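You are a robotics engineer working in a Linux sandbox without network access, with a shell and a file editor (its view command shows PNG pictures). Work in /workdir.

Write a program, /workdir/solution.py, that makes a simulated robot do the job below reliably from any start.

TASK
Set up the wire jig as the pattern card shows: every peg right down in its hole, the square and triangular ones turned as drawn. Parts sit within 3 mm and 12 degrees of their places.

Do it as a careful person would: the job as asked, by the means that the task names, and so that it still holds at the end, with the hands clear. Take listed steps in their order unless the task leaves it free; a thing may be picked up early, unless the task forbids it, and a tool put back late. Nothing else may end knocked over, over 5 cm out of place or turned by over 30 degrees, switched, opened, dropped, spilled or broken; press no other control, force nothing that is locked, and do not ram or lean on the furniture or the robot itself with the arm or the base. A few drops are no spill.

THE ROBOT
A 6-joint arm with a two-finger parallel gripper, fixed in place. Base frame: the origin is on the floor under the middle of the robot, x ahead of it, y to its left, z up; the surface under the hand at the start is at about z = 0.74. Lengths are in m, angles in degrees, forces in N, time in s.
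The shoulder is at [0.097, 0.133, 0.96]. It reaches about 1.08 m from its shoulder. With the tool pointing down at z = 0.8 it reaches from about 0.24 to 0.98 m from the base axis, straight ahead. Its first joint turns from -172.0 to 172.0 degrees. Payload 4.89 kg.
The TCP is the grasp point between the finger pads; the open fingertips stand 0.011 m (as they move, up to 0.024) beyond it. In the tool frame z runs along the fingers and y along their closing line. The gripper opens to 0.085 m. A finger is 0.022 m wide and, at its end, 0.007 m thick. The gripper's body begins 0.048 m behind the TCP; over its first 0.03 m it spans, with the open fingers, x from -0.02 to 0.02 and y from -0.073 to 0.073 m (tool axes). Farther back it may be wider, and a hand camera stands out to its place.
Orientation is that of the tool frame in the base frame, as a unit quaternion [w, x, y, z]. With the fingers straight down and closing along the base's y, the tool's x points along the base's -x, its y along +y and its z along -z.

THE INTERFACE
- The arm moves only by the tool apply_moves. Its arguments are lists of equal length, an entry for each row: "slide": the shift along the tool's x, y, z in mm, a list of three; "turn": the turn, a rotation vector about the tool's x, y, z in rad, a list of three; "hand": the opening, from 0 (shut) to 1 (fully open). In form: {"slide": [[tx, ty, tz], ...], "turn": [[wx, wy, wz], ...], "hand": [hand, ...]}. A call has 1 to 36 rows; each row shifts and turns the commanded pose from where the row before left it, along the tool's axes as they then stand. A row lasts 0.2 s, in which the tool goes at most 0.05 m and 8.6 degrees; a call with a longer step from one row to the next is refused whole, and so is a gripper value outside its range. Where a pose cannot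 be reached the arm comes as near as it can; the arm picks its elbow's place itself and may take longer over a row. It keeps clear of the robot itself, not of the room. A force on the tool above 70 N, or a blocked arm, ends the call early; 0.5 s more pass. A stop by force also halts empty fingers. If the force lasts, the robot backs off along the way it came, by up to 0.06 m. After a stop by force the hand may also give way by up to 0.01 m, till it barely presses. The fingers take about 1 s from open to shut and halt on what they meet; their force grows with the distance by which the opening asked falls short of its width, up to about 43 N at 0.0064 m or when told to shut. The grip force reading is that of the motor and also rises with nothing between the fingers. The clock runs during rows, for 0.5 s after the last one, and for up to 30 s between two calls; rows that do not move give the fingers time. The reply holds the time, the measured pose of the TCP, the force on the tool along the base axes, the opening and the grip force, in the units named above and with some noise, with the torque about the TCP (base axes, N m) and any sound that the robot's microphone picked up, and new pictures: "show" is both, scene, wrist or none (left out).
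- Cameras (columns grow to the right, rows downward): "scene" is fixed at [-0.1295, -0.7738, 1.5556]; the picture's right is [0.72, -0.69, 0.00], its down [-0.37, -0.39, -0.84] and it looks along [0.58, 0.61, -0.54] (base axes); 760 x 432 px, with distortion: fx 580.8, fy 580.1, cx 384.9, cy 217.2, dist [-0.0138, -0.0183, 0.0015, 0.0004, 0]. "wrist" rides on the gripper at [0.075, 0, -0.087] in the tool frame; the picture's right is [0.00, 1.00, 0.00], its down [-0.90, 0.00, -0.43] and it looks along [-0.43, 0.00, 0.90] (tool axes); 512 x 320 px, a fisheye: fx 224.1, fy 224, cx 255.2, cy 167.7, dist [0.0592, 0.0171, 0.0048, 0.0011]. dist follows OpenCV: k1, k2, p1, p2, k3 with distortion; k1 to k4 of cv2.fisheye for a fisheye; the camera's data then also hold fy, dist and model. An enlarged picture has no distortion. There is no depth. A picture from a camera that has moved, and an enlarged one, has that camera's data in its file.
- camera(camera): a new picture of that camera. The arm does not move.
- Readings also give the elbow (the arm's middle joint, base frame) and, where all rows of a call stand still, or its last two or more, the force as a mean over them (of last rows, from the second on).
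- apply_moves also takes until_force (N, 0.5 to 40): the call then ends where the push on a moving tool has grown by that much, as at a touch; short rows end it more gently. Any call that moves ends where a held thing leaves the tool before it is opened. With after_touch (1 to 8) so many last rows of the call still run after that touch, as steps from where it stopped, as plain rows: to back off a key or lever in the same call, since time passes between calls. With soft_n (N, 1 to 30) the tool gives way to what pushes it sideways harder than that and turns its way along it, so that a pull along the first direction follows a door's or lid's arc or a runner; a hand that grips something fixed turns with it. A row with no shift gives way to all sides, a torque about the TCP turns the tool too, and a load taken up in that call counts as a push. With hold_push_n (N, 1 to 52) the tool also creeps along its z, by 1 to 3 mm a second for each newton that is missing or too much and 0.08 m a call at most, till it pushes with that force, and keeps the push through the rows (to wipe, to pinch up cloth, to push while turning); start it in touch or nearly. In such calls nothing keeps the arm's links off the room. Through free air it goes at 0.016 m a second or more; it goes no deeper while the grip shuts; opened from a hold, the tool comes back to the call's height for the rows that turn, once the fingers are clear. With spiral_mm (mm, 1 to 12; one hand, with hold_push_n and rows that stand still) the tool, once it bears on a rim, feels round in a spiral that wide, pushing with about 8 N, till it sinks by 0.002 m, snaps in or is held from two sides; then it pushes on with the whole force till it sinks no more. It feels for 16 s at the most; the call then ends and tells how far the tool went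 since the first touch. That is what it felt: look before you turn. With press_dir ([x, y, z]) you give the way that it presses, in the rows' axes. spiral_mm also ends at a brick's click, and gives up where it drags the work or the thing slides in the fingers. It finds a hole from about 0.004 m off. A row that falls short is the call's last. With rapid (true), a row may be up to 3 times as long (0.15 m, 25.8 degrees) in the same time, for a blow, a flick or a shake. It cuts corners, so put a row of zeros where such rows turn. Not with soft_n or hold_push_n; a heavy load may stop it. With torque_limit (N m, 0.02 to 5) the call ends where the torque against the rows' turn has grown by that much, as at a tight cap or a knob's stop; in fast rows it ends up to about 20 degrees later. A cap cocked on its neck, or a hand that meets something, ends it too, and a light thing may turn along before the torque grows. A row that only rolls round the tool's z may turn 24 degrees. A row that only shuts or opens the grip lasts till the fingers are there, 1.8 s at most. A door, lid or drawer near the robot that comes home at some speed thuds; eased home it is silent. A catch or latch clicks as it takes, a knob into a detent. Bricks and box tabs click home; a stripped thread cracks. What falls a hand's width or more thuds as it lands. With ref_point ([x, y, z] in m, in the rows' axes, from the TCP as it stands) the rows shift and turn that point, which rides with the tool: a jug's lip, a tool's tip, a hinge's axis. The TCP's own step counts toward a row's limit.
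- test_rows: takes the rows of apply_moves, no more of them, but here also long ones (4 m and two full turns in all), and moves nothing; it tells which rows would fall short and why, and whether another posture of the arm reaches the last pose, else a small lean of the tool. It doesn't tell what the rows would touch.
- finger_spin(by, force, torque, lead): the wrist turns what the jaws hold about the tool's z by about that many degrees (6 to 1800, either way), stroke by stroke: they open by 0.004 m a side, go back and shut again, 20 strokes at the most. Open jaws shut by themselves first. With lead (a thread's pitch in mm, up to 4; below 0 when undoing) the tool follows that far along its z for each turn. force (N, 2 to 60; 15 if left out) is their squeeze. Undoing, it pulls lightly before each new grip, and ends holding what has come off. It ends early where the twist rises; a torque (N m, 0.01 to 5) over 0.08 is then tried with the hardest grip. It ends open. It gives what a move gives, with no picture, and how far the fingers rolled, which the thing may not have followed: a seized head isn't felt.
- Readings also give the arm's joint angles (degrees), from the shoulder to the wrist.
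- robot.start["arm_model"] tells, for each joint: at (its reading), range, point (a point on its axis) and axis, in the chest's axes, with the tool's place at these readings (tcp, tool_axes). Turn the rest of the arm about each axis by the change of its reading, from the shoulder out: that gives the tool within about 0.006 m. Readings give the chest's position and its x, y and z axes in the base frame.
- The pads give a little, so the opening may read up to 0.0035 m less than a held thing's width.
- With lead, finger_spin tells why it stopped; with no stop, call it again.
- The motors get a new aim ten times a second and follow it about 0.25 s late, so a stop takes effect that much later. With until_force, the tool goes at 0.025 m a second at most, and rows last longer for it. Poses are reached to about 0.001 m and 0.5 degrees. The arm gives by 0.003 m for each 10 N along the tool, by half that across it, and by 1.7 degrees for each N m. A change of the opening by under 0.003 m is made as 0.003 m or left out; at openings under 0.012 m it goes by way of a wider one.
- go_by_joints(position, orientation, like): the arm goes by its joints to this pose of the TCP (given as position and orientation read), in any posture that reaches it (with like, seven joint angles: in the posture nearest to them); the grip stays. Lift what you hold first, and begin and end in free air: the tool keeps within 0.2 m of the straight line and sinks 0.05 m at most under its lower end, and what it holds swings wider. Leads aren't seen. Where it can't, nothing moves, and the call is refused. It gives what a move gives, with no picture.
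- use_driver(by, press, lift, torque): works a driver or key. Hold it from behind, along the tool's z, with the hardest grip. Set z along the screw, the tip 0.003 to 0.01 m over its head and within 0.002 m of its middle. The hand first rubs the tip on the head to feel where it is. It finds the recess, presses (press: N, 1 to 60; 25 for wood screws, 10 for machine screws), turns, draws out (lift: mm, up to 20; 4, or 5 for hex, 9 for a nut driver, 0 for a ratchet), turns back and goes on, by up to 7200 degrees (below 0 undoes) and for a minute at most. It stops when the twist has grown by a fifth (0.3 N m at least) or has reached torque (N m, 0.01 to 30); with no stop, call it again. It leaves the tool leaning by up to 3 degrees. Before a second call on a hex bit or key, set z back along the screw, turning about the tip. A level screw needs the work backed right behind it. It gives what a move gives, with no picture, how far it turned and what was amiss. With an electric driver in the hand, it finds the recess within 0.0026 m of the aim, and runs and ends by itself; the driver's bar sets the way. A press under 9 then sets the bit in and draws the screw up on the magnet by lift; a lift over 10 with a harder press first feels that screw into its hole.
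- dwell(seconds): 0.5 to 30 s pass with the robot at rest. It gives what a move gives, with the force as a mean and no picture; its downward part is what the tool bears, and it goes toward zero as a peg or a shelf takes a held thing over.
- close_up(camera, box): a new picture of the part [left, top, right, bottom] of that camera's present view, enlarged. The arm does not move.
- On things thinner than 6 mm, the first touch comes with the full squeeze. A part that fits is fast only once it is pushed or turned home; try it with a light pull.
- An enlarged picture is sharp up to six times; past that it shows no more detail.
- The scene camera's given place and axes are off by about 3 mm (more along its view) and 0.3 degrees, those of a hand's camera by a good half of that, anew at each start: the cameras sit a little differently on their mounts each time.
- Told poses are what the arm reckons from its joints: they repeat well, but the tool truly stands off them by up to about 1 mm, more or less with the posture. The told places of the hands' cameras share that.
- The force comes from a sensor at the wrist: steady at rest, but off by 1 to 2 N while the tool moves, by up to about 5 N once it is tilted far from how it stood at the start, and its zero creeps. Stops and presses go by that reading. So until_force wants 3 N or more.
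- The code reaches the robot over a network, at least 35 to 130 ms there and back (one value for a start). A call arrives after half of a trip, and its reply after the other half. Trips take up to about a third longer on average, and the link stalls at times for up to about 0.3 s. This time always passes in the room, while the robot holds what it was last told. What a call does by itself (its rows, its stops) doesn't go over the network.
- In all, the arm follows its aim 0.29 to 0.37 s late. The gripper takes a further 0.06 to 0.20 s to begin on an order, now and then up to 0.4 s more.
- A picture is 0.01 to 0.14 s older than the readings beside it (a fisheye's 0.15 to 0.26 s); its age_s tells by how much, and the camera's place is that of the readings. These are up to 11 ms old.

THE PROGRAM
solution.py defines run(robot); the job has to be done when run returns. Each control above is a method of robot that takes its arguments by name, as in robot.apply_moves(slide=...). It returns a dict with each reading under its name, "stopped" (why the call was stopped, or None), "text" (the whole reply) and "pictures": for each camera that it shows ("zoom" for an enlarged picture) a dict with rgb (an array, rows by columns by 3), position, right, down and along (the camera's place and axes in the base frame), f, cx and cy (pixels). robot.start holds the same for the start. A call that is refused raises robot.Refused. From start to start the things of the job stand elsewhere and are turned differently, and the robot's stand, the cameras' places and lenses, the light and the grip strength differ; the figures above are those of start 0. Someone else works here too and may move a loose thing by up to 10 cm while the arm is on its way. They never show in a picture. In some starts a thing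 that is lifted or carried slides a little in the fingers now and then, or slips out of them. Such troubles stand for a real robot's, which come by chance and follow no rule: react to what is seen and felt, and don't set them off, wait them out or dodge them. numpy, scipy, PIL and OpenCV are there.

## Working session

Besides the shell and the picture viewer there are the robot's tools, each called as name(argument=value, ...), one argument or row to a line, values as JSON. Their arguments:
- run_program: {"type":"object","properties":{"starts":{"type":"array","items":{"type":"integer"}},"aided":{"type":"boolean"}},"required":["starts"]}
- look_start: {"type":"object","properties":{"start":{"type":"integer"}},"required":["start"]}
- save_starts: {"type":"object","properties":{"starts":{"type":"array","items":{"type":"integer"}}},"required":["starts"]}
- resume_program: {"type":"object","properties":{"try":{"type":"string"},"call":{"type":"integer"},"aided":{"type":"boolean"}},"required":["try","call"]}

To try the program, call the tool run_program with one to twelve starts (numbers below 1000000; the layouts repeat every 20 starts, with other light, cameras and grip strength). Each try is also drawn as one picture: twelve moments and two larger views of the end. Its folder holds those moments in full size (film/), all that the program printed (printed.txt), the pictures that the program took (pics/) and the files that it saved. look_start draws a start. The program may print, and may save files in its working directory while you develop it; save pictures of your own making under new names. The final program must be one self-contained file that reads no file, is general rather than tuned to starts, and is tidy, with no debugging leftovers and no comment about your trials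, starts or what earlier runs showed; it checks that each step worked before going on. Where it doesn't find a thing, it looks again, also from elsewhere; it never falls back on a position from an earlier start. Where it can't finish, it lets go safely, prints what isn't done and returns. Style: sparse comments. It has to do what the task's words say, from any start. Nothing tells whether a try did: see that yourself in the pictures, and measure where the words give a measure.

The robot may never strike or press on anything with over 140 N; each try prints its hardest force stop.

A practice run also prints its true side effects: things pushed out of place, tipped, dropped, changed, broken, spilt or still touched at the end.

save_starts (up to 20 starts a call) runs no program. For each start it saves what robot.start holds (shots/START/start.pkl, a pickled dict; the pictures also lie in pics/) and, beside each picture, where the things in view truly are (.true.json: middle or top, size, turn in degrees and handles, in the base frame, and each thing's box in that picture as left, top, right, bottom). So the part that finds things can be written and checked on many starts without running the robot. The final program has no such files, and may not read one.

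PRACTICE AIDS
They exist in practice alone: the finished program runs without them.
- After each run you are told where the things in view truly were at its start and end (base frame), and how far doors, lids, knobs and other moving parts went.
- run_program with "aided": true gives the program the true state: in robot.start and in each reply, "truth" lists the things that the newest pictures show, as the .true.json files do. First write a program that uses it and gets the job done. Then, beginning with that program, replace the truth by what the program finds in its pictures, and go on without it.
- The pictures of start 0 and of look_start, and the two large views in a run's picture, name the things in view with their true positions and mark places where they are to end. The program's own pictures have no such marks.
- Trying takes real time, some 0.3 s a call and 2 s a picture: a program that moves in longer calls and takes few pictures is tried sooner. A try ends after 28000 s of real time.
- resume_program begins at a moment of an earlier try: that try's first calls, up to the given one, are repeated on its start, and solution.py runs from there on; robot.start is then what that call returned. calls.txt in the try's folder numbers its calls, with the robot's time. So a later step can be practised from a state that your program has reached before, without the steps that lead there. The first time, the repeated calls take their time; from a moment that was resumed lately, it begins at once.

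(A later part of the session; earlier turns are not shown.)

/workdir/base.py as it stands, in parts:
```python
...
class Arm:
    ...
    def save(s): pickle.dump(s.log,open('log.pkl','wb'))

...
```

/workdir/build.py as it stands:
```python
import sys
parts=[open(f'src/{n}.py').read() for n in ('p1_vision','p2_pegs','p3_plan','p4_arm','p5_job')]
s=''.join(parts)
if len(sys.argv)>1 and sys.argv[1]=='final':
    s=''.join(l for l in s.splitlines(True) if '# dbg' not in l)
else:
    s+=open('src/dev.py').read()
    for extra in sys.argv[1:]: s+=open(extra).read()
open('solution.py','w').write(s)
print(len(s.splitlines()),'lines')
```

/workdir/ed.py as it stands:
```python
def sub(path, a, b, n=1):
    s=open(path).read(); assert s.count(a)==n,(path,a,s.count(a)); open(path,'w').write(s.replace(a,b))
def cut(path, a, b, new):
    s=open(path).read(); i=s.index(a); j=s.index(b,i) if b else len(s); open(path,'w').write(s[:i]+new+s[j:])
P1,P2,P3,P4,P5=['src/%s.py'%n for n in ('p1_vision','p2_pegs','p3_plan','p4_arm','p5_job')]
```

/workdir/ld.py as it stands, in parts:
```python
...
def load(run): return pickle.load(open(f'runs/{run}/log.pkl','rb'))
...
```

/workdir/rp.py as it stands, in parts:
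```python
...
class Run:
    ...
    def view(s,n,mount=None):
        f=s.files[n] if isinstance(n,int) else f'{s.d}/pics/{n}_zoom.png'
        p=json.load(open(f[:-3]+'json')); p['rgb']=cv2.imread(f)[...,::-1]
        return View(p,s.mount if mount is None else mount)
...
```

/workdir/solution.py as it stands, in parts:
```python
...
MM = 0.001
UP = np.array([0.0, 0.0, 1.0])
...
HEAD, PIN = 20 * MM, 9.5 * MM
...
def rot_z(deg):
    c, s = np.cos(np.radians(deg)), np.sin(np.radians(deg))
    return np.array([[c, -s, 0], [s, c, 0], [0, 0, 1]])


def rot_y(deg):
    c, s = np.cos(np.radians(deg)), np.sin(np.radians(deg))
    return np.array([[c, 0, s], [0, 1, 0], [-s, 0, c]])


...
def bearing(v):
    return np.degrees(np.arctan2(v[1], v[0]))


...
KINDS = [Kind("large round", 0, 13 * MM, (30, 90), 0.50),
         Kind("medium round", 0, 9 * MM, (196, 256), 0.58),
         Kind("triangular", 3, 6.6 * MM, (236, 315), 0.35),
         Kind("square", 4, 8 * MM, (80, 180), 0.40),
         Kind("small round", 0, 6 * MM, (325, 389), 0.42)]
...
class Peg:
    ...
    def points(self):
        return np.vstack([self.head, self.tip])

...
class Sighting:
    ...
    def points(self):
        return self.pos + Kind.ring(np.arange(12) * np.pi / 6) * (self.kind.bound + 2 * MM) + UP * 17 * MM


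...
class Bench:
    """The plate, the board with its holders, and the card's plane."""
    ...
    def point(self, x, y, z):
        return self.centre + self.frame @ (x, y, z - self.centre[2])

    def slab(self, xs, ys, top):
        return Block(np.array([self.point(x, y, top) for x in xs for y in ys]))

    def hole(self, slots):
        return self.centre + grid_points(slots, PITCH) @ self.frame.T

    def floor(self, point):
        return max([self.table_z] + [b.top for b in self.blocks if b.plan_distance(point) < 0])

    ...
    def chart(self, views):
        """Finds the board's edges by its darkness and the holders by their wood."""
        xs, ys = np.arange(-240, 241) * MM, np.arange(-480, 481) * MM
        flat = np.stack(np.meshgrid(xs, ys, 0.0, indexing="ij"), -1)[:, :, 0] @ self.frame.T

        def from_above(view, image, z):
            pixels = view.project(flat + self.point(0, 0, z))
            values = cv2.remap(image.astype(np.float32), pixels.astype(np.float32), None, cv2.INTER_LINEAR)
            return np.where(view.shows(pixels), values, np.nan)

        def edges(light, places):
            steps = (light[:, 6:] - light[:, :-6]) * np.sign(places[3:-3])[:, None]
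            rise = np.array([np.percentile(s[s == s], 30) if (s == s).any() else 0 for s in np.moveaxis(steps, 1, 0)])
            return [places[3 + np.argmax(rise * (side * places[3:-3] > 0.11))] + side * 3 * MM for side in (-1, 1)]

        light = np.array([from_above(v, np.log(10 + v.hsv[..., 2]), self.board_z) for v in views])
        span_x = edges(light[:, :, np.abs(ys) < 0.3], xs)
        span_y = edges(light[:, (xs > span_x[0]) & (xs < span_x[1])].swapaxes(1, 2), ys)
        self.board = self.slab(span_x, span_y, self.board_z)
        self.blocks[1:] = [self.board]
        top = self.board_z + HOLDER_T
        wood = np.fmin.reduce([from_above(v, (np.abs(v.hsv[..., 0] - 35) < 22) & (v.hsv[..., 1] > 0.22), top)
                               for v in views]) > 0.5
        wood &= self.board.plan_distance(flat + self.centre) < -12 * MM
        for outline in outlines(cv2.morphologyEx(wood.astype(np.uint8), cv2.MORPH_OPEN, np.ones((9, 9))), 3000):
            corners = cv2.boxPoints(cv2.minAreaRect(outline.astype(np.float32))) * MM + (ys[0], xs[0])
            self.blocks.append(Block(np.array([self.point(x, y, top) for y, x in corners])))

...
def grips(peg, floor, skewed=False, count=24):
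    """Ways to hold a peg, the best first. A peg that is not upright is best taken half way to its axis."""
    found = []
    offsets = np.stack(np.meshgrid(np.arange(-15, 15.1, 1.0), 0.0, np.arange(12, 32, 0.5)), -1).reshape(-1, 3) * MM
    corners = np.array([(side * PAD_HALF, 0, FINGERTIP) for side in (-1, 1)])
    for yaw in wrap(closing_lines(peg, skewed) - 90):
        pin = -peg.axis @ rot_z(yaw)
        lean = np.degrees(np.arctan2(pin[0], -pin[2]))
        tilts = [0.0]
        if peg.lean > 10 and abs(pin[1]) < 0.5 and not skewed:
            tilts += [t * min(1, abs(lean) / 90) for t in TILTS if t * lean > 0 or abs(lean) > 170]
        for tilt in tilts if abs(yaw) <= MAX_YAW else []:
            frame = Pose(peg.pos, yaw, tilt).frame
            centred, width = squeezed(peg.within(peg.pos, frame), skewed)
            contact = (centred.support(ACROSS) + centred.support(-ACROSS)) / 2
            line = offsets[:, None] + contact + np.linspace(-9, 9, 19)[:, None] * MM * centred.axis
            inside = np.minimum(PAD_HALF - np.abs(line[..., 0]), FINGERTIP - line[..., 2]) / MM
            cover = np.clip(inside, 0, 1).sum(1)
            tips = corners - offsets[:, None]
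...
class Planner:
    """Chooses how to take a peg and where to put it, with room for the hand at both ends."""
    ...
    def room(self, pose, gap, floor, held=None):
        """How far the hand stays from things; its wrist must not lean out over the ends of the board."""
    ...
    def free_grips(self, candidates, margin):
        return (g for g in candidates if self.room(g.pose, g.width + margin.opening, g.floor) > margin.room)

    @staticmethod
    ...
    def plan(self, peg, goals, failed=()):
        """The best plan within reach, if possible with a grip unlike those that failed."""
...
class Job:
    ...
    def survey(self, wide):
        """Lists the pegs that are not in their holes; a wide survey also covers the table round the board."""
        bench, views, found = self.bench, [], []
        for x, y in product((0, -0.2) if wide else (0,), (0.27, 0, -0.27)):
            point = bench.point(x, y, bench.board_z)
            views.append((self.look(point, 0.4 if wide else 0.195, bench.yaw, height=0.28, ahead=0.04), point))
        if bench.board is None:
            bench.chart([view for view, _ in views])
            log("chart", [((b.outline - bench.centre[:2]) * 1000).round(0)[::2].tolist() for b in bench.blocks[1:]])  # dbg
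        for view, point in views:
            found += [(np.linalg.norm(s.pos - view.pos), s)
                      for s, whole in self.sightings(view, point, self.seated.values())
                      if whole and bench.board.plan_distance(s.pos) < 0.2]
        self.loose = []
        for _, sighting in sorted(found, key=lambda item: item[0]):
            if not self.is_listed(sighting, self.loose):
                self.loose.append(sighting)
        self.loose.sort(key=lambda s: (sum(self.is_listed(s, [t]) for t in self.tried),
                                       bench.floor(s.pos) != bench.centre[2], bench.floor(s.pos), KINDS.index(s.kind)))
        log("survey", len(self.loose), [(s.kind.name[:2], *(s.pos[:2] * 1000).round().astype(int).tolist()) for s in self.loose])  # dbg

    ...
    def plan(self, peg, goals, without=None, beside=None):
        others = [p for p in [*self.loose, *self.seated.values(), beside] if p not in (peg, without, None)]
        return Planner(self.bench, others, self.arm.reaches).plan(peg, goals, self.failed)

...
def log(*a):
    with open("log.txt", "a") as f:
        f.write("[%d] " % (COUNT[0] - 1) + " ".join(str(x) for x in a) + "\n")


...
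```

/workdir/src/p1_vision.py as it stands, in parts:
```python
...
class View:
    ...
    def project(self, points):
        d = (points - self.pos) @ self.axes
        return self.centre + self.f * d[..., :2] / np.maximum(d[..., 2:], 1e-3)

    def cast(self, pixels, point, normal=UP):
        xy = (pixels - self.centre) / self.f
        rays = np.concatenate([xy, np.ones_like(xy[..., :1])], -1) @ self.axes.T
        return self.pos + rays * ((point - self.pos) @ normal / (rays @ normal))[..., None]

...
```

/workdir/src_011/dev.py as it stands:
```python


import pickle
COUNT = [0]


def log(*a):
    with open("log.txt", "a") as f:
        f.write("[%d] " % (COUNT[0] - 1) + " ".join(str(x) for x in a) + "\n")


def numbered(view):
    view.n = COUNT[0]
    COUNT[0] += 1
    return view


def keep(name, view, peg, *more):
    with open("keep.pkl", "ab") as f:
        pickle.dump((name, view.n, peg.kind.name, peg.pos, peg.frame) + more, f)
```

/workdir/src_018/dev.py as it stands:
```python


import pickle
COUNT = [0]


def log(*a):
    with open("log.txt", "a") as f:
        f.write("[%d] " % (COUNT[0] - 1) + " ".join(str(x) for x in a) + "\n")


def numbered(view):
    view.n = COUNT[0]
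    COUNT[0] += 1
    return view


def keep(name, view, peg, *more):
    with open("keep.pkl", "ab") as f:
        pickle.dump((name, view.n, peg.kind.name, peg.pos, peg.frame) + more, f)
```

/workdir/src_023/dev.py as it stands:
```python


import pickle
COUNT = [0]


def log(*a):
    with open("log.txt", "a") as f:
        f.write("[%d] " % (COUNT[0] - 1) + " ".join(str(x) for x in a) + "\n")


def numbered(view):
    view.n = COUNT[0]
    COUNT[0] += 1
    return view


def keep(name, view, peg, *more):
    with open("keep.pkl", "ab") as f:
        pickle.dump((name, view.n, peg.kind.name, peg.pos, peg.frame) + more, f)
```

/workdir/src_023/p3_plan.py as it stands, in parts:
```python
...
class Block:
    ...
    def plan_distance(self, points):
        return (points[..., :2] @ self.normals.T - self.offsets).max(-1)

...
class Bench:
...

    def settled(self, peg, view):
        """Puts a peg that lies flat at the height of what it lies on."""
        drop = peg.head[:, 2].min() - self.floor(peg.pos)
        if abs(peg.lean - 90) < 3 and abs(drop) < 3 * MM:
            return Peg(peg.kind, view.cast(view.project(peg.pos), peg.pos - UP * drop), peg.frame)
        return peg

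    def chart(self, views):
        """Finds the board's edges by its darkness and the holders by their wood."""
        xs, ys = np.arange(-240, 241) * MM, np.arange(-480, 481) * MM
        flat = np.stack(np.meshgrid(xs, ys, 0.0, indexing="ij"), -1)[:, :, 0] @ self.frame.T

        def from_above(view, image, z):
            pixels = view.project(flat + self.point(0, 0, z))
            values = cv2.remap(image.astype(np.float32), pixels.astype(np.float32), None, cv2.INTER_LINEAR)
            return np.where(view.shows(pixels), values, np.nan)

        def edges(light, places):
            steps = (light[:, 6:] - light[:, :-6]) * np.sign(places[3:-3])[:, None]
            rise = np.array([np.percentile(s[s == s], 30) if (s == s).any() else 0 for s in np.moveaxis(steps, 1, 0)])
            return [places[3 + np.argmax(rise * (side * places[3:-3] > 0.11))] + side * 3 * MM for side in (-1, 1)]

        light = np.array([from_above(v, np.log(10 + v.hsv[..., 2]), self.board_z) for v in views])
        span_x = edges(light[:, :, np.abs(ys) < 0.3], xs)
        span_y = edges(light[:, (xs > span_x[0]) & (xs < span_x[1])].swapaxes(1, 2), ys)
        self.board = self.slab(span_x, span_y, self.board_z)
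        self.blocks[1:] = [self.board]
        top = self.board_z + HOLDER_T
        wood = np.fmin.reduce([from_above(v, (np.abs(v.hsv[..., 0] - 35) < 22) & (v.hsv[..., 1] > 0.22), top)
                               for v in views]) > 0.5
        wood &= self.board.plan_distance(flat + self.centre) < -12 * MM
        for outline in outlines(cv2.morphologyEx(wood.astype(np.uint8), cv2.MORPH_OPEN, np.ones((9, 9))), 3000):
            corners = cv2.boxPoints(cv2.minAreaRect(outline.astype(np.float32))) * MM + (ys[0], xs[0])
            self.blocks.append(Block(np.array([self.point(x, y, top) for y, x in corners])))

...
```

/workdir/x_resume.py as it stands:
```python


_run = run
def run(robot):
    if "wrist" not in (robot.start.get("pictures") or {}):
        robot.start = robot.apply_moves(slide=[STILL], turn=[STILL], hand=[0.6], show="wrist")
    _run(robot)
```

```bash
cd /workdir && n=$(grep -n "SETBACK" runs/025_start1010/log.txt | head -1 | cut -d: -f1); sed -n "$((n-8)),$((n+75))p" runs/025_start1010/log.txt | cut -c1-230; ls runs/025_start1010/pics | sed -n '50,70p'
```

```text
[48]    apply 1 {} [623.8 233.  848.1] 0.0236 [-0.3, 1.1, 0.3] None
[48]    apply 1 {} [624.5 232.1 848.1] 0.0236 [0.0, 0.4, -0.4] None
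[48]    apply 12 {'until_force': 5} [623.9 231.8 792.5] 0.0236 [-0.2, 0.0, 0.6] None
[48]    apply 1 {} [623.9 231.7 792.5] 0.0121 [-0.4, -1.0, 0.6] None
[48]   grip gap 12.1 of 12.0 [-0.1 -0.  18.6]
[48]    apply 4 {} [623.9 232.  847.7] 0.0121 [-0.2, 0.3, 0.7] None
[48]    apply 9 {} [641.7  34.7 847.7] 0.0 [-0.2, 0.7, 0.4] stopped in row 9: the held thing left the tool; the commande
[48]    apply 1 {} [641.7  34.6 847.7] 0.0 [-0.2, 0.9, 0.6] None
[48] SETBACK the peg has left the fingers
[48]    apply 7 {} [ 664.1  -37.9 1038. ] 0.0 [-0.6, 0.3, 0.1] None
[49] plate holes 60 55
[49] follow [-0.29 -0.47  0.  ] 0.03
[49]    apply 6 {} [678.7  22.1 902.6] 0.0 [-0.2, 0.3, -0.1] None
[50]    apply 5 {} [679.2 -98.4 903.1] 0.0 [0.2, 0.9, 0.5] None
[51]   holes 53 [0.08 0.04 0.14]
[51]   holes 54 [-0.18 -0.05 -0.14]
[51]   seated? H3 [0.3 0.2 0.3] lean 0.3 turn 1.7 agree 0.99
[51]   seated? G6 [-0.   0.2  0.1] lean 0.2 turn -1.0 agree 0.99
[51]   seated? E4 [-0.2  0.2  0. ] lean 0.4 turn -1.6 agree 0.95
[51]   seated? B3 [-0.1  0.3  0.2] lean 0.1 turn -1.6 agree 0.98
[51]   seated? E7 [-0.  -0.3  0.1] lean 0.3 turn 4.0 agree 0.96
[51]   seated? E1 [ 0.2  0.2 -0. ] lean 0.1 turn 0.1 agree 0.87
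[51]   seated? C6 [ 0.2  0.3 -0. ] lean 0.2 turn 1.3 agree 0.98
[51]    apply 10 {} [ 662.8  232.7 1031.8] 0.0 [-0.9, -0.3, 0.0] None
[52]    apply 9 {} [ 663.4  -38.  1031.4] 0.0 [-0.2, 0.3, 0.5] None
[53]    apply 9 {} [ 664.2 -308.  1031.4] 0.0 [-0.6, 1.0, 0.5] None
[54] survey 6 [('sm', 653, 104), ('sm', 568, -258), ('sm', 568, 181), ('sm', 568, -209), ('sm', 679, -259), ('sm', 679, 132)]
[54]    apply 11 {} [670.   24.2 847.8] 0.0 [-0.3, -0.1, 0.6] None
[55]    apply 4 {} [670.3 104.3 847.6] 0.0 [0.2, 0.2, 0.9] None
[56]    apply 5 {} [645.6 104.3 847.6] 0.0 [-0.4, -0.4, 1.5] None
[57]   pin contrast 1.74 facing 0.60
[57] peg small round [653.1 103.8 757.7] lean 89.9 pin 178 face 7.8 agree 0.83
[57]   plan grip yaw 73 tilt 0 place yaw 0 tilt 0 None gap 33.8
[57]    apply 11 {} [644.9  92.1 847.4] 0.0341 [0.0, 0.7, 0.2] None
[57]    apply 1 {} [645.4  90.7 847.4] 0.0341 [-0.2, 0.7, -0.2] None
[57]    apply 1 {} [645.6  92.  847.2] 0.0341 [-0.6, 0.7, 0.0] None
[57]    apply 1 {} [644.8  91.5 847.2] 0.0341 [-0.4, 0.2, 0.6] None
[57]    apply 14 {'until_force': 5} [645.2  91.4 779.2] 0.0341 [0.5, 0.2, 0.5] None
[57]    apply 1 {} [644.6  87.4 779.1] 0.0068 [-3.1, -9.4, 1.1] None
[57]   grip gap 6.8 of 29.8 [-14.2  -4.   21.7]
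[57]    apply 5 {} [645.   91.3 831.5] 0.0 [-0.1, 0.5, 0.2] stopped in row 4: the held thing left the tool; the commande
[57]    apply 1 {} [645.1  91.3 831.4] 0.0 [-0.2, 0.7, 0.0] None
[57] SETBACK the peg has left the fingers
[57]    apply 2 {} [644.9  91.3 847.6] 0.0 [-0.5, 0.8, -0.2] None
[57]    apply 12 {} [ 663.5  -38.2 1037.4] 0.0 [0.0, 0.6, 0.1] None
[58] plate holes 62 56
[58] follow [-0.3   7.32  0.  ] 0.13
[58]    apply 6 {} [678.2  29.8 902.4] 0.0 [0.2, 0.2, 0.4] None
[59]    apply 5 {} [678.5 -90.4 902.6] 0.0 [-0.5, 1.0, 0.3] None
[60]   holes 54 [0.16 0.33 0.39]
[60]   holes 54 [0.51 0.46 0.01]
[60]   seated? H3 [ 0.2 -0.   0.1] lean 0.3 turn 1.9 agree 0.95
[60]   seated? G6 [-0.   0.   0.1] lean 0.2 turn -1.0 agree 0.98
[60]   seated? E4 [-0.1  0.  -0.1] lean 0.4 turn 2.3 agree 0.93
[60]   seated? B3 [-0.   0.1  0.1] lean 0.1 turn -2.1 agree 0.99
[60]   seated? E7 [-0.  -0.3  0.1] lean 0.3 turn 3.1 agree 0.98
[60]   seated? E1 [ 0.2  0.  -0.1] lean 0.1 turn 0.1 agree 0.86
[60]   seated? C6 [ 0.1 -0.   0.1] lean 0.2 turn 0.9 agree 0.98
[60]    apply 10 {} [ 662.7  240.8 1031.2] 0.0 [0.0, 0.4, 0.7] None
[61]    apply 8 {} [ 663.2  -30.3 1030.9] 0.0 [-0.4, 0.7, 0.8] None
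[62]    apply 8 {} [ 663.4 -300.1 1031.2] 0.0 [0.8, 1.0, 0.2] None
[63] survey 6 [('sm', 570, -250), ('sm', 568, 188), ('sm', 569, -201), ('sm', 680, -250), ('sm', 678, 139), ('sm', 686, 116)]
[63]    apply 8 {} [ 586.7 -169.9  848.3] 0.0 [-0.4, 0.4, 0.3] None
[64]    apply 4 {} [ 586.5 -250.1  847.6] 0.0 [-0.5, 1.1, -0.1] None
[65]   pin contrast 0.02 facing 0.94
[65] peg small round [ 569.9 -250.6  773.6] lean 0.1 pin -67 face 1.3 agree 0.99
[65]   plan grip yaw 0 tilt 0 place yaw 0 tilt 0 I5 gap 24.0
[65]    apply 1 {} [ 569.2 -250.1  847.3] 0.0239 [0.6, 0.4, 0.4] None
[65]    apply 1 {} [ 569.5 -250.9  847.5] 0.0239 [0.9, 0.3, 0.4] None
[65]    apply 1 {} [ 569.5 -251.   847.5] 0.0239 [0.9, 0.1, 0.4] None
[65]    apply 1 {} [ 570.  -249.6  847.5] 0.0239 [0.1, 0.2, 0.2] None
[65]    apply 12 {'until_force': 5} [ 570.6 -250.3  792.7] 0.0239 [0.4, 0.8, 0.5] None
[65]    apply 1 {} [ 570.7 -250.6  793.1] 0.0121 [0.1, -1.1, 1.0] None
[65]   grip gap 12.1 of 12.0 [ 0.7 -0.  19.1]
[65]    apply 4 {} [ 570.1 -249.8  848.2] 0.0121 [-0.6, 0.8, 0.3] None
[65]    apply 8 {} [ 641.5 -102.4  848.2] 0.0121 [0.3, -0.4, -0.7] None
[66]   in hand [-0.12  0.47 -0.09] pin 0.0 [52]
[66]    apply 10 {'until_force': 6} [ 642.2 -103.3  811.9] 0.0121 [-0.4, 0.7, 1.0] None
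[67]   in hand [-0.23  0.45 -0.16] pin 0.0 [33]
[67]   holes 2 [0.34 0.71 0.25]
[67]    apply 1 {} [ 642.6 -101.7  812.1] 0.0121 [-0.7, 0.2, 0.8] None
[67]    apply 1 {} [ 643.1 -102.6  811.9] 0.0121 [-0.1, 0.3, 0.8] None
[67]    apply 1 {} [ 642.5 -101.8  812.1] 0.0121 [-0.2, 1.1, 0.9] None
[67]    apply 9 {'until_force': 5} [ 642.6 -101.8  806.5] 0.0121 [-0.1, 0.9, 0.9] stopped in row 4: the force on the tool changed by as much a
093_zoom.png
095_zoom.json
095_zoom.png
108_zoom.json
108_zoom.png
110_zoom.json
110_zoom.png
120_zoom.json
120_zoom.png
122_zoom.json
122_zoom.png
124_zoom.json
124_zoom.png
135_zoom.json
135_zoom.png
137_zoom.json
137_zoom.png
146_zoom.json
146_zoom.png
148_zoom.json
148_zoom.png
```

```bash
cd /workdir && python3 - <<'E'
import glob
from PIL import Image
f=sorted(glob.glob('runs/025_start1010/pics/*_zoom.png'),key=lambda s:int(s.split('/')[-1].split('_')[0]))
print(len(f), f[55:58], f[-3:])
ims=[Image.open(f[i]).resize((500,500)) for i in (55,56,57)]
W=Image.new('RGB',(1500,500))
for i,im in enumerate(ims): W.paste(im,(500*i,0))
W.save('/tmp/a.png')
E
grep -v apply runs/025_start1010/log.txt | grep -n "peg small\|no plan" | tail -8
```

```text
158 ['runs/025_start1010/pics/260_zoom.png', 'runs/025_start1010/pics/262_zoom.png', 'runs/025_start1010/pics/264_zoom.png'] ['runs/025_start1010/pics/561_zoom.png', 'runs/025_start1010/pics/563_zoom.png', 'runs/025_start1010/pics/565_zoom.png']
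282:[139] peg small round [691.9 111.4 758.1] lean 90.0 pin 5 face 3.8 agree 0.93
283:[139]   no plan
285:[142] peg small round [691.7 111.4 758.8] lean 90.0 pin 5 face -1.8 agree 0.95
286:[142]   no plan
305:[151] peg small round [692.2 111.5 757.4] lean 90.0 pin 5 face 1.2 agree 0.95
306:[151]   no plan
308:[154] peg small round [692.2 111.5 757.1] lean 90.0 pin 5 face -19.1 agree 0.98
309:[154]   no plan
```

View /tmp/a.png

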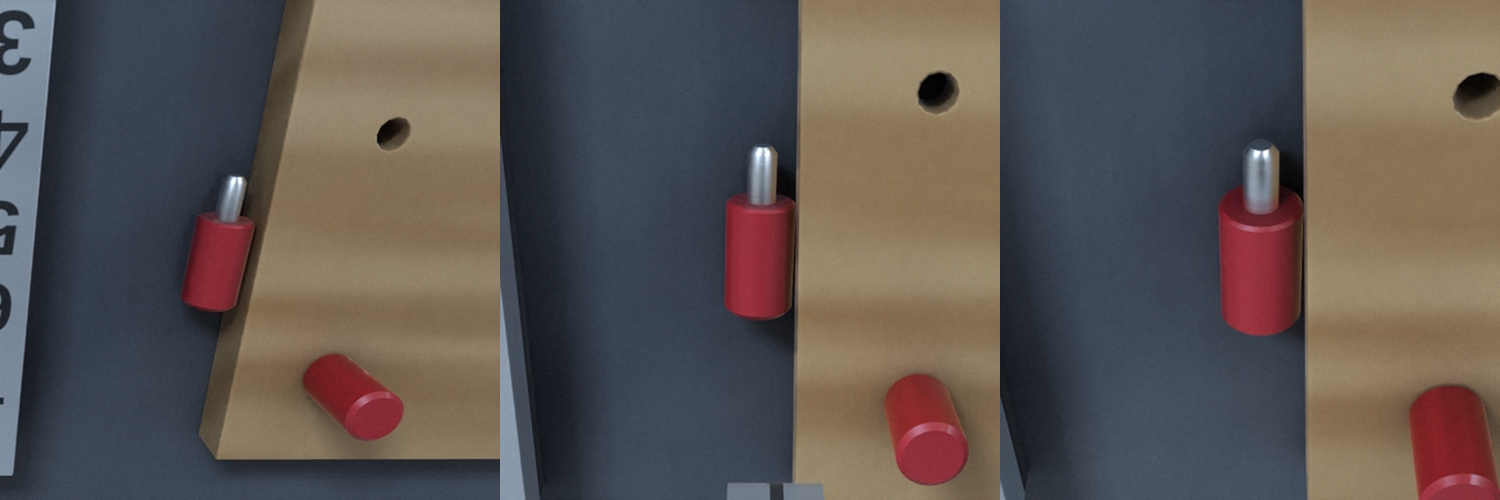

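```bash
cd /workdir && grep -h "chart" runs/0{18,19,20,21,22,24,25}_start*/log.txt | cut -d' ' -f3- | sort | uniq -c | sort -rn | head -50; ls shots | head -3; python3 - <<'E'
import json,glob
f=sorted(glob.glob('/workdir/shots/*/pics/*wrist*.true.json'))[0]
d=json.load(open(f))
for t in (d if isinstance(d,list) else d.get('things',d)):
    s=json.dumps(t)
    if 'peg' not in s[:40]: print(s[:300])
E
cat x_groove.py; cat mc.py
```

```text
      1 [[[178.0, 407.0], [-158.0, -398.0]], [[78.0, 149.0], [-77.0, 293.0]], [[79.0, -293.0], [-77.0, -150.0]]]
      1 [[[178.0, -398.0], [-160.0, 407.0]], [[78.0, -150.0], [-77.0, -292.0]], [[79.0, 292.0], [-79.0, 149.0]]]
      1 [[[178.0, -398.0], [-158.0, 407.0]], [[80.0, 148.0], [-78.0, 294.0]], [[80.0, -148.0], [-78.0, -293.0]]]
      1 [[[178.0, -398.0], [-157.0, 407.0]], [[79.0, 149.0], [-79.0, 293.0]], [[78.0, -148.0], [-77.0, -292.0]]]
      1 [[[178.0, -397.0], [-156.0, 398.0]], [[80.0, 148.0], [-78.0, 292.0]], [[79.0, -293.0], [-78.0, -148.0]]]
      1 [[[177.0, -398.0], [-115.0, 397.0]], [[80.0, 292.0], [-76.0, 148.0]], [[79.0, -292.0], [-77.0, -149.0]]]
      1 [[[176.0, 408.0], [-159.0, -398.0]], [[78.0, -292.0], [-77.0, -148.0]], [[78.0, 149.0], [-78.0, 294.0]]]
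      1 [[[176.0, 407.0], [-158.0, -398.0]], [[80.0, -293.0], [-77.0, -149.0]], [[78.0, 148.0], [-78.0, 293.0]]]
      1 [[[176.0, -398.0], [-160.0, 397.0]], [[80.0, 148.0], [-79.0, 293.0]], [[80.0, -293.0], [-79.0, -148.0]]]
      1 [[[176.0, -398.0], [-159.0, 407.0]], [[80.0, 148.0], [-79.0, 294.0]], [[80.0, -293.0], [-78.0, -148.0]]]
      1 [[[176.0, -398.0], [-159.0, 407.0]], [[80.0, 148.0], [-77.0, 293.0]], [[78.0, -292.0], [-78.0, -149.0]]]
      1 [[[176.0, -398.0], [-159.0, 407.0]], [[164.0, -106.0], [149.0, 394.0]], [[80.0, -294.0], [-78.0, -149.0]], [[80.0, 148.0], [-79.0, 294.0]]]
      1 [[[176.0, -398.0], [-159.0, 397.0]], [[79.0, 149.0], [-77.0, 291.0]], [[78.0, -292.0], [-78.0, -149.0]]]
      1 [[[176.0, -397.0], [-160.0, 407.0]], [[79.0, 149.0], [-77.0, 292.0]], [[79.0, -292.0], [-78.0, -149.0]]]
      1 [[[175.0, 407.0], [-158.0, -398.0]], [[79.0, 148.0], [-77.0, 294.0]], [[79.0, -292.0], [-77.0, -148.0]]]
      1 [[[175.0, 407.0], [-114.0, -398.0]], [[79.0, 148.0], [-77.0, 293.0]], [[79.0, -293.0], [-77.0, -149.0]]]
      1 [[[175.0, -401.0], [-158.0, 407.0]], [[79.0, 149.0], [-77.0, 293.0]], [[78.0, -292.0], [-78.0, -149.0]]]
      1 [[[170.0, -397.0], [-160.0, 407.0]], [[79.0, 294.0], [-78.0, 149.0]], [[80.0, -294.0], [-77.0, -149.0]]]
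      1 [[[169.0, 406.0], [-159.0, -398.0]], [[78.0, -292.0], [-77.0, -148.0]], [[79.0, 148.0], [-77.0, 293.0]]]
      1 [[[168.0, 407.0], [-158.0, -401.0]], [[79.0, -292.0], [-77.0, -148.0]], [[79.0, 149.0], [-77.0, 293.0]]]
      1 [[[168.0, 406.0], [-159.0, -398.0]], [[80.0, -292.0], [-77.0, -149.0]], [[79.0, 148.0], [-78.0, 293.0]]]
      1 [[[168.0, -400.0], [-158.0, 405.0]], [[78.0, 149.0], [-78.0, 292.0]], [[78.0, -292.0], [-78.0, -149.0]]]
      1 [[[168.0, -396.0], [-159.0, 406.0]], [[79.0, 149.0], [-77.0, 292.0]], [[79.0, -291.0], [-77.0, -149.0]]]
      1 [[[167.0, 407.0], [-159.0, -397.0]], [[79.0, 149.0], [-77.0, 293.0]], [[79.0, -292.0], [-77.0, -149.0]]]
      1 [[[167.0, 407.0], [-158.0, -398.0]], [[79.0, -149.0], [-76.0, -292.0]], [[79.0, 293.0], [-77.0, 148.0]]]
      1 [[[167.0, 407.0], [-157.0, -401.0]], [[80.0, -292.0], [-77.0, -148.0]], [[79.0, 149.0], [-78.0, 293.0]]]
      1 [[[167.0, 407.0], [-157.0, -397.0]], [[79.0, -291.0], [-76.0, -149.0]], [[79.0, 149.0], [-77.0, 292.0]]]
      1 [[[167.0, 407.0], [-154.0, -397.0]], [[79.0, -292.0], [-77.0, -149.0]], [[79.0, 148.0], [-78.0, 293.0]]]
      1 [[[167.0, -401.0], [-158.0, 406.0]], [[78.0, 149.0], [-77.0, 293.0]], [[78.0, -292.0], [-77.0, -149.0]]]
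      1 [[[167.0, -397.0], [-157.0, 407.0]], [[79.0, 149.0], [-77.0, 292.0]], [[79.0, -291.0], [-77.0, -149.0]]]
0
1
10
{"name": "grey project board", "centre": [0.675, -0.04, 0.752], "size": [0.8, 0.32, 0.024], "yaw": -90.0, "tilt": 0, "foot_top_z": [0.74, 0.764], "box": [51, 97, 432, 220]}
{"name": "pattern card", "centre": [0.947, -0.04, 0.873], "size": [0.42, 0.193, 0.265], "yaw": -90.0, "tilt": 0, "foot_top_z": [0.74, 1.005], "box": [116, 226, 341, 359]}


DONE = {}
_insert = Job.insert
def insert(self, plan, gripped):
    arm, bench = self.arm, self.bench
    name = gripped.kind.name
    if name not in DONE and len(self.seated) >= 0:
        DONE[name] = 1
        y = -0.22 + 0.075 * (len(DONE) - 1)
        g = np.random.default_rng(int(abs(arm.mount[0]) * 1e9) % 10 ** 6 + len(DONE))
        start = Pose(bench.point(g.uniform(0.163, 0.182), y - 0.03, CRUISE))
        self.travel(start)
        low = start.at_height(g.uniform(0.812, 0.84))
        arm.go(low, step=0.01)
        slides, turns, frame = arm.rows([low.shifted(np.array([0, 0.11, 0]))], g.uniform(0.02, 0.035), 7.5)
        arm.robot.apply_moves(slide=slides, turn=turns, hand=[(arm.gap + 0.008) / FULL_GAP] * len(slides))
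        arm.read(arm.robot.apply_moves(slide=[[0, 0, -40]], turn=[STILL], hand=[0.3]))
        arm.adopt(); arm.holding = None; arm.opening = 0.3 * FULL_GAP
        log("TEST DROP", name, (arm.pos * 1000).round())
        raise Setback("practice drop")
    _insert(self, plan, gripped)
Job.insert = insert
from solution import *
import solution, time, sys
solution.log=lambda *a:None
np.set_printoptions(suppress=True,linewidth=200)
K={k.name[:2]:k for k in KINDS}
b=Bench(np.array([0.675,-0.04,0.768]),0)
b.board=b.slab((-0.16,0.16),(-0.4,0.4),0.752)
b.blocks=[b.plate,b.board,b.slab((-0.078,0.078),(0.148,0.293),0.764),b.slab((-0.078,0.078),(-0.293,-0.148),0.764)]
b.card=(b.point(0.2416,0,0.86),np.array([-0.866,0,0.5]))
PAT={'E4':'la','E7':'me','B3':'me','H3':'me','E1':'tr','C6':'sq','G6':'sq','C1':'sm','G1':'sm','A5':'sm','I5':'sm','A7':'sm','I7':'sm'}
TURN={'sq':45,'tr':0}
sl=lambda s:(int(s[1])-1,ord(s[0])-65)
def goal(s): k=PAT[s]; return Peg(K[k],b.hole(sl(s))+UP*HEAD/2,rot_z(TURN.get(k,0)))
R={'la':13,'me':9,'sq':8,'sm':6,'tr':6.6}
def case(seed,where):
    g=np.random.default_rng(seed); names=list(PAT); n=g.integers(13); k=PAT[names[n]]
    others=[goal(s) for s in names[:n]]; goals=[(sl(s),TURN.get(k,0)) for s in names[n:] if PAT[s]==k]
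    while True:
        p=b.point(g.uniform(-.07,.07),g.uniform(-.088,.088),0) if where=='plate' else b.point(g.uniform(-.15,.15),g.uniform(-.3,.3),0)
        f=b.floor(p)
        if where!='plate' and f>0.76: continue
        peg=Peg(K[k],p+UP*(f+R[k]*MM),rot_z(g.uniform(0,360))@rot_y(90))
        pts=np.vstack([peg.points(),peg.pos+np.linspace(-.0195,.01,12)[:,None]*peg.axis,(peg.head+peg.head[::-1])/2,peg.head-np.outer((peg.head-peg.pos)@peg.axis,peg.axis)])
        if all(o.distance(pts).min()>0 for o in [Block(o.points()) for o in others]+[x for x in b.blocks if x.top>f+.001]): return peg,goals,others
def one(a):
    peg,goals,others=case(*a); t=time.time()
    p=Planner(b,others,lambda p:True).plan(peg,goals)
    return a,peg.kind.name[:2],len(others),((peg.pos-b.centre)[:2]*1000).round(),round(bearing(-peg.axis)),p and ('lay' if p.slot is None else 'goal' if p.turn is not None else 'spare'),time.time()-t
if __name__=='__main__':
    from multiprocessing import Pool
    import collections
    for where in ('plate','board'):
        with Pool(2) as P: res=P.map(one,[(s,where) for s in range(int(sys.argv[1]))],1)
        print(where,collections.Counter(r[5] for r in res),'time',np.percentile([r[6] for r in res],[50,90,100]).round(1))
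        for r in res:
            if r[5] is None: print('  ',r[0][0],*r[1:5],end=';')
        print()
```

```bash
cd /workdir && cp -r src src_025 && python3 - <<'E'
from ed import *
sub(P3,'''    offsets = np.stack(np.meshgrid(np.arange(-15, 15.1, 1.0), 0.0, np.arange(12, 32, 0.5)), -1).reshape(-1, 3) * MM
    corners =''','''    corners =''')
sub(P3,'''        tilts = [0.0]
        if peg.lean > 10 and abs(pin[1]) < 0.5 and not skewed:
            tilts +=''','''        tilts, end_on = [0.0], abs(pin[1]) > 0.5
        across = np.arange(-8, 9, 4) if end_on and not skewed else np.arange(-15, 16)
        offsets = np.stack(np.meshgrid(across, 0.0, np.arange(12, 32, 0.5)), -1).reshape(-1, 3) * MM
        if peg.lean > 10 and not end_on and not skewed:
            tilts +=''')
sub(P3,'''        return (g for g in candidates if self.room(g.pose, g.width + margin.opening, g.floor) > margin.room)
''','''        """The grips that leave room for the fingers as they close, also on a skewed peg that swings round."""
        for grip in candidates:
            gaps = np.linspace(grip.width + margin.opening, 12 * MM if grip.skewed else grip.width, 2 + grip.skewed)
            if all(self.room(grip.pose, gap, grip.floor) > margin.room for gap in gaps):
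                yield grip
''')
sub(P3,'''            corners = cv2.boxPoints(cv2.minAreaRect(outline.astype(np.float32))) * MM + (ys[0], xs[0])
''','''            middle, (width, length), turn = cv2.minAreaRect(outline.astype(np.float32))
            corners = cv2.boxPoints((middle, (width + 2, length + 2), turn)) * MM + (ys[0], xs[0])
''')
sub(P3,"places[3:-3] > 0.11","places[3:-3] > 0.13")
sub(P5,'''        if bench.board is None:
            bench.chart([view for view, _ in views])
            log(''','''        bench.chart([view for view, _ in views])
        log(''')
E
python3 build.py
cat > mcw.py <<'E'
from solution import *
import solution, time, sys
solution.log=lambda *a:None
np.set_printoptions(suppress=True,linewidth=200)
K={k.name[:2]:k for k in KINDS}
b=Bench(np.array([0.675,-0.04,0.768]),0)
b.board=b.slab((-0.16,0.17),(-0.4,0.4),0.752)
b.blocks[1:]=[b.board,b.slab((-0.0795,0.0795),(0.1475,0.2935),0.764),b.slab((-0.0795,0.0795),(-0.2935,-0.1475),0.764)]
b.card=(b.point(0.2416,0,0.86),np.array([-0.866,0,0.5]))
PAT={'E4':'la','E7':'me','B3':'me','H3':'me','E1':'tr','C6':'sq','G6':'sq','C1':'sm','G1':'sm','A5':'sm','I5':'sm','A7':'sm','I7':'sm'}
TURN={'sq':45,'tr':0}
sl=lambda s:(int(s[1])-1,ord(s[0])-65)
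def goal(s): k=PAT[s]; return Peg(K[k],b.hole(sl(s))+UP*HEAD/2,rot_z(TURN.get(k,0)))
R={'la':13,'me':9,'sq':8,'sm':6,'tr':6.6}
HS=[(x,s*y) for x in (-.055,0,.055) for y in (.169,.22,.271) for s in (-1,1)]
def case(seed,where):
    g=np.random.default_rng(seed); names=list(PAT); n=g.integers(13); k=PAT[names[n]]
    others=[goal(s) for s in names[:n]]; goals=[(sl(s),TURN.get(k,0)) for s in names[n:] if PAT[s]==k]
    for s,i in zip(names[n+1:],g.permutation(18)): others.append(Peg(K[PAT[s]],b.point(*HS[i],0.774),rot_z(g.uniform(0,360))))
    blk={'plate':b.blocks[0],'holder':b.blocks[2+g.integers(2)],'board':b.board}[where]
    while True:
        i=g.integers(4); n_=blk.normals[i]
        if where=='board' and n_[0]>0.5: continue
        ends=blk.outline[np.abs(blk.outline@n_-blk.offsets[i])<1e-4]
        p=ends[0]+(ends[1]-ends[0])*g.uniform(0,1)
        f=b.floor(np.r_[p+n_*0.005,0])
        ang=bearing(n_)+90+180*g.integers(2)+(g.normal(0,2) if g.random()<.6 else g.uniform(-90,90))
        peg=Peg(K[k],np.r_[p,f+R[k]*MM],rot_z(ang)@rot_y(90))
        d=(peg.points()[:,:2]@n_).min()-blk.offsets[i]
        peg=Peg(peg.kind,peg.pos+np.r_[n_,0]*(-d+g.normal(0,0.7)*MM),peg.frame)
        return peg,goals,others
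def one(a):
    peg,goals,others=case(*a); t=time.time()
    p=Planner(b,others,lambda p:True).plan(peg,goals)
    how=p and ('skew' if p.grip.skewed else 'endon' if abs(p.grip.held.axis[1])>.5 else 'lay' if p.slot is None else 'goal' if p.turn is not None else 'spare')
    return a,peg.kind.name[:2],len(goals),((peg.pos-b.centre)[:2]*1000).round(),round(bearing(-peg.axis)),how,time.time()-t,p and (p.grip.held.pos*1000).round(1)
if __name__=='__main__':
    from multiprocessing import Pool
    import collections
    for where in ('plate','holder','board'):
        with Pool(2) as P: res=P.map(one,[(s,where) for s in range(int(sys.argv[1]))],1)
        print(where,collections.Counter(r[5] for r in res),'time',np.percentile([r[6] for r in res],[50,90,100]).round(1))
        for r in res:
            if r[5] in (None,'skew'): print('  ',r[0][0],*r[1:6],r[7])
E
export OMP_NUM_THREADS=1; time python3 mcw.py 80
```

```text
1345 lines
plate Counter({'endon': 48, 'lay': 15, 'goal': 6, 'skew': 5, None: 5, 'spare': 1}) time [0.2 0.5 2.2]
   3 sm 3 [91. 42.] 125 skew [ 6.  -2.9 20. ]
   4 sm 4 [ -52. -109.] 37 skew [ 6.  -2.9 20. ]
   13 sm 2 [88. 82.] 74 skew [11.  -3.9 20. ]
   16 sm 6 [ 17. 107.] 144 skew [-11.    1.6  20. ]
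   22 sm 3 [-86. -58.] 87 None None
   26 sm 2 [-85.  48.] 87 None None
   36 tr 1 [-90. -51.] -176 None None
   51 tr 1 [ 94. -16.] 42 skew [11.  -1.6 19.5]
   54 tr 1 [-93. -36.] -160 None None
   73 sm 3 [-85. -53.] 88 None None
holder Counter({'endon': 48, 'lay': 19, 'skew': 5, None: 5, 'goal': 2, 'spare': 1}) time [0.1 0.3 1. ]
   3 sm 3 [ 91. 252.] 125 skew [ 6.  -2.9 20. ]
   4 sm 4 [ -51. -305.] 37 skew [ 6.  -2.9 20. ]
   13 sm 2 [ 88. 281.] 74 skew [11.  -3.9 20. ]
   16 sm 6 [ 17. 303.] 144 skew [-11.    1.6  20. ]
   22 sm 3 [-85. 177.] 87 None None
   26 sm 2 [ -85. -185.] 87 None None
   36 tr 1 [ -90. -259.] -176 None None
   51 tr 1 [  93. -232.] 42 skew [11.  -1.6 19.5]
   54 tr 1 [-92. 194.] -160 None None
   73 sm 3 [-85. 181.] 88 None None
board Counter({'endon': 45, 'lay': 17, 'skew': 9, None: 5, 'spare': 2, 'goal': 2}) time [0.1 0.3 0.7]
   4 sm 4 [-101. -411.] 37 skew [ 6.  -2.9 20. ]
   8 sm 4 [-170.  195.] 116 skew [-8.  -2.9 20. ]
   16 sm 6 [ 40. 409.] 144 skew [-11.    1.6  20. ]
   18 sm 2 [-152. -410.] 31 skew [ 6.  -2.9 20. ]
   22 sm 3 [-166. -238.] 87 None None
   23 la 1 [166. 417.] 136 skew [10.3 -0.3 26.7]
   26 sm 2 [-165.  194.] 87 None None
   36 tr 1 [-170. -209.] -176 None None
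   41 sm 5 [ 146. -406.] 0 skew [11.   0.  24.8]
   43 sq 1 [-171.   12.] -73 skew [-6.   3.7 22. ]
   47 me 3 [-172. -363.] -50 skew [-6.   0.5 19.5]
   54 tr 1 [-173. -145.] -160 None None
   70 sm 5 [163. 407.] 2 skew [10.  -0.  27.6]
   73 sm 3 [-165. -218.] 88 None None
real	0m25.373s
user	0m46.305s
sys	0m1.239s
```

```bash
cd /workdir && python3 - <<'E'
from ed import *
cut(P3,'    def settled(self, peg, view):','    def chart(','''    def settled(self, peg, view):
        """Puts a peg that lies flat at the height of what it lies on, and just outside an edge that it touches."""
        floor = self.floor(peg.pos)
        drop = peg.head[:, 2].min() - floor
        if abs(peg.lean - 90) > 3 or abs(drop) > 3 * MM:
            return peg
        peg = Peg(peg.kind, view.cast(view.project(peg.pos), peg.pos - UP * drop), peg.frame)
        for block in self.blocks:
            overlap = -block.plan_distance(peg.head).min()
            if block.top > floor and 0 < overlap < 2.5 * MM:
                outward = block.normals[np.argmax(block.normals @ peg.pos[:2] - block.offsets)]
                peg = Peg(peg.kind, peg.pos + np.r_[outward, 0] * overlap, peg.frame)
        return peg

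''')
E
python3 build.py x_resume.py; grep -n "" runs/025_start1010/calls.txt | sed -n '238,262p' | cut -c1-160
```

```text
1359 lines
238:238 325.1 s apply_moves
239:239 326.3 s apply_moves
240:240 329.4 s apply_moves
241:241 329.6 s close_up
242:242 331.6 s apply_moves
243:243 331.8 s close_up
244:244 333.5 s apply_moves
245:245 333.7 s close_up
246:246 337.4 s apply_moves
247:247 337.6 s close_up
248:248 340.1 s apply_moves
249:249 340.2 s close_up
250:250 342.6 s apply_moves
251:251 342.7 s close_up
252:252 345.2 s apply_moves
253:253 345.3 s close_up
254:254 346.9 s apply_moves
255:255 347.0 s close_up
256:256 348.1 s test_rows
257:257 348.2 s test_rows
258:258 349.8 s apply_moves
259:259 350.7 s apply_moves
260:260 351.6 s apply_moves
261:261 352.6 s apply_moves
262:262 355.8 s apply_moves
```

```bash
cd /workdir && grep close_up runs/025_start1010/calls.txt | awk '{print NR-1, $1}' | sed -n '48,59p' | tr '\n' ';'
```

```text
47 197;48 199;49 212;50 214;51 216;52 218;53 220;54 222;55 224;56 226;57 228;58 241;
```

resume_program(
  try="025_start1010",
  call=212,
)

```text
start 1010: the program ran to its end; ended at 694 s after 295 calls; force stops 0; side effects: none; picture: runs/026_start1010/film.png
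truly, at the start (base frame, m): large round peg middle [0.625, -0.26, 0.769], turned -90.0 degrees; medium round peg middle [0.625, 0.13, 0.769], turned -90.0 degrees; medium round peg middle [0.737, -0.199, 0.767], turned -3.0 degrees; medium round peg middle [0.57, 0.23, 0.769], turned -90.0 degrees; square peg middle [0.57, 0.13, 0.769], turned -45.0 degrees; square peg middle [0.621, -0.355, 0.767], turned 124.0 degrees; triangular peg middle [0.622, 0.179, 0.769], turned -60.0 degrees; small round peg middle [0.57, -0.21, 0.769], turned -90.0 degrees; small round peg middle [0.68, 0.13, 0.769], turned -90.0 degrees; small round peg middle [0.57, -0.26, 0.769], turned -90.0 degrees; small round peg middle [0.57, 0.18, 0.769], turned -90.0 degrees; small round peg middle [0.68, -0.26, 0.769], turned -90.0 degrees; small round peg middle [0.625, 0.23, 0.769], turned -90.0 degrees
truly, at the end (base frame, m): large round peg middle [0.625, -0.039, 0.773], turned -90.0 degrees; medium round peg middle [0.679, -0.04, 0.773], turned -57.0 degrees; medium round peg middle [0.607, -0.093, 0.773], turned -3.0 degrees; medium round peg middle [0.607, 0.015, 0.773], turned -76.0 degrees; square peg middle [0.661, -0.003, 0.773], turned -89.0 degrees; square peg middle [0.661, -0.075, 0.773], turned 90.0 degrees; triangular peg middle [0.573, -0.042, 0.773], turned 34.0 degrees; small round peg middle [0.643, -0.111, 0.773], turned -90.0 degrees; small round peg middle [0.679, 0.033, 0.773], turned -90.0 degrees; small round peg middle [0.571, -0.004, 0.773], turned -81.0 degrees; small round peg middle [0.643, 0.033, 0.773], turned -90.0 degrees; small round peg middle [0.679, -0.112, 0.773], turned -90.0 degrees; small round peg middle [0.571, -0.076, 0.773], turned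 -124.0 degrees; steel peg plate middle [0.625, -0.04, 0.76], turned -90.0 degrees; grey project board middle [0.625, -0.04, 0.752], turned -90.0 degrees; pattern card middle [0.899, -0.028, 0.873], turned -90.0 degrees
Setback: the peg has left the fingers
Setback: the peg has left the fingers
All 13 pegs are in their holes.
```

```bash
cd /workdir && grep -n -v "seated?\|holes" runs/026_start1010/log.txt | grep -A48 "survey 6" | head -120 | cut -c1-200
```

```text
(no output)
```

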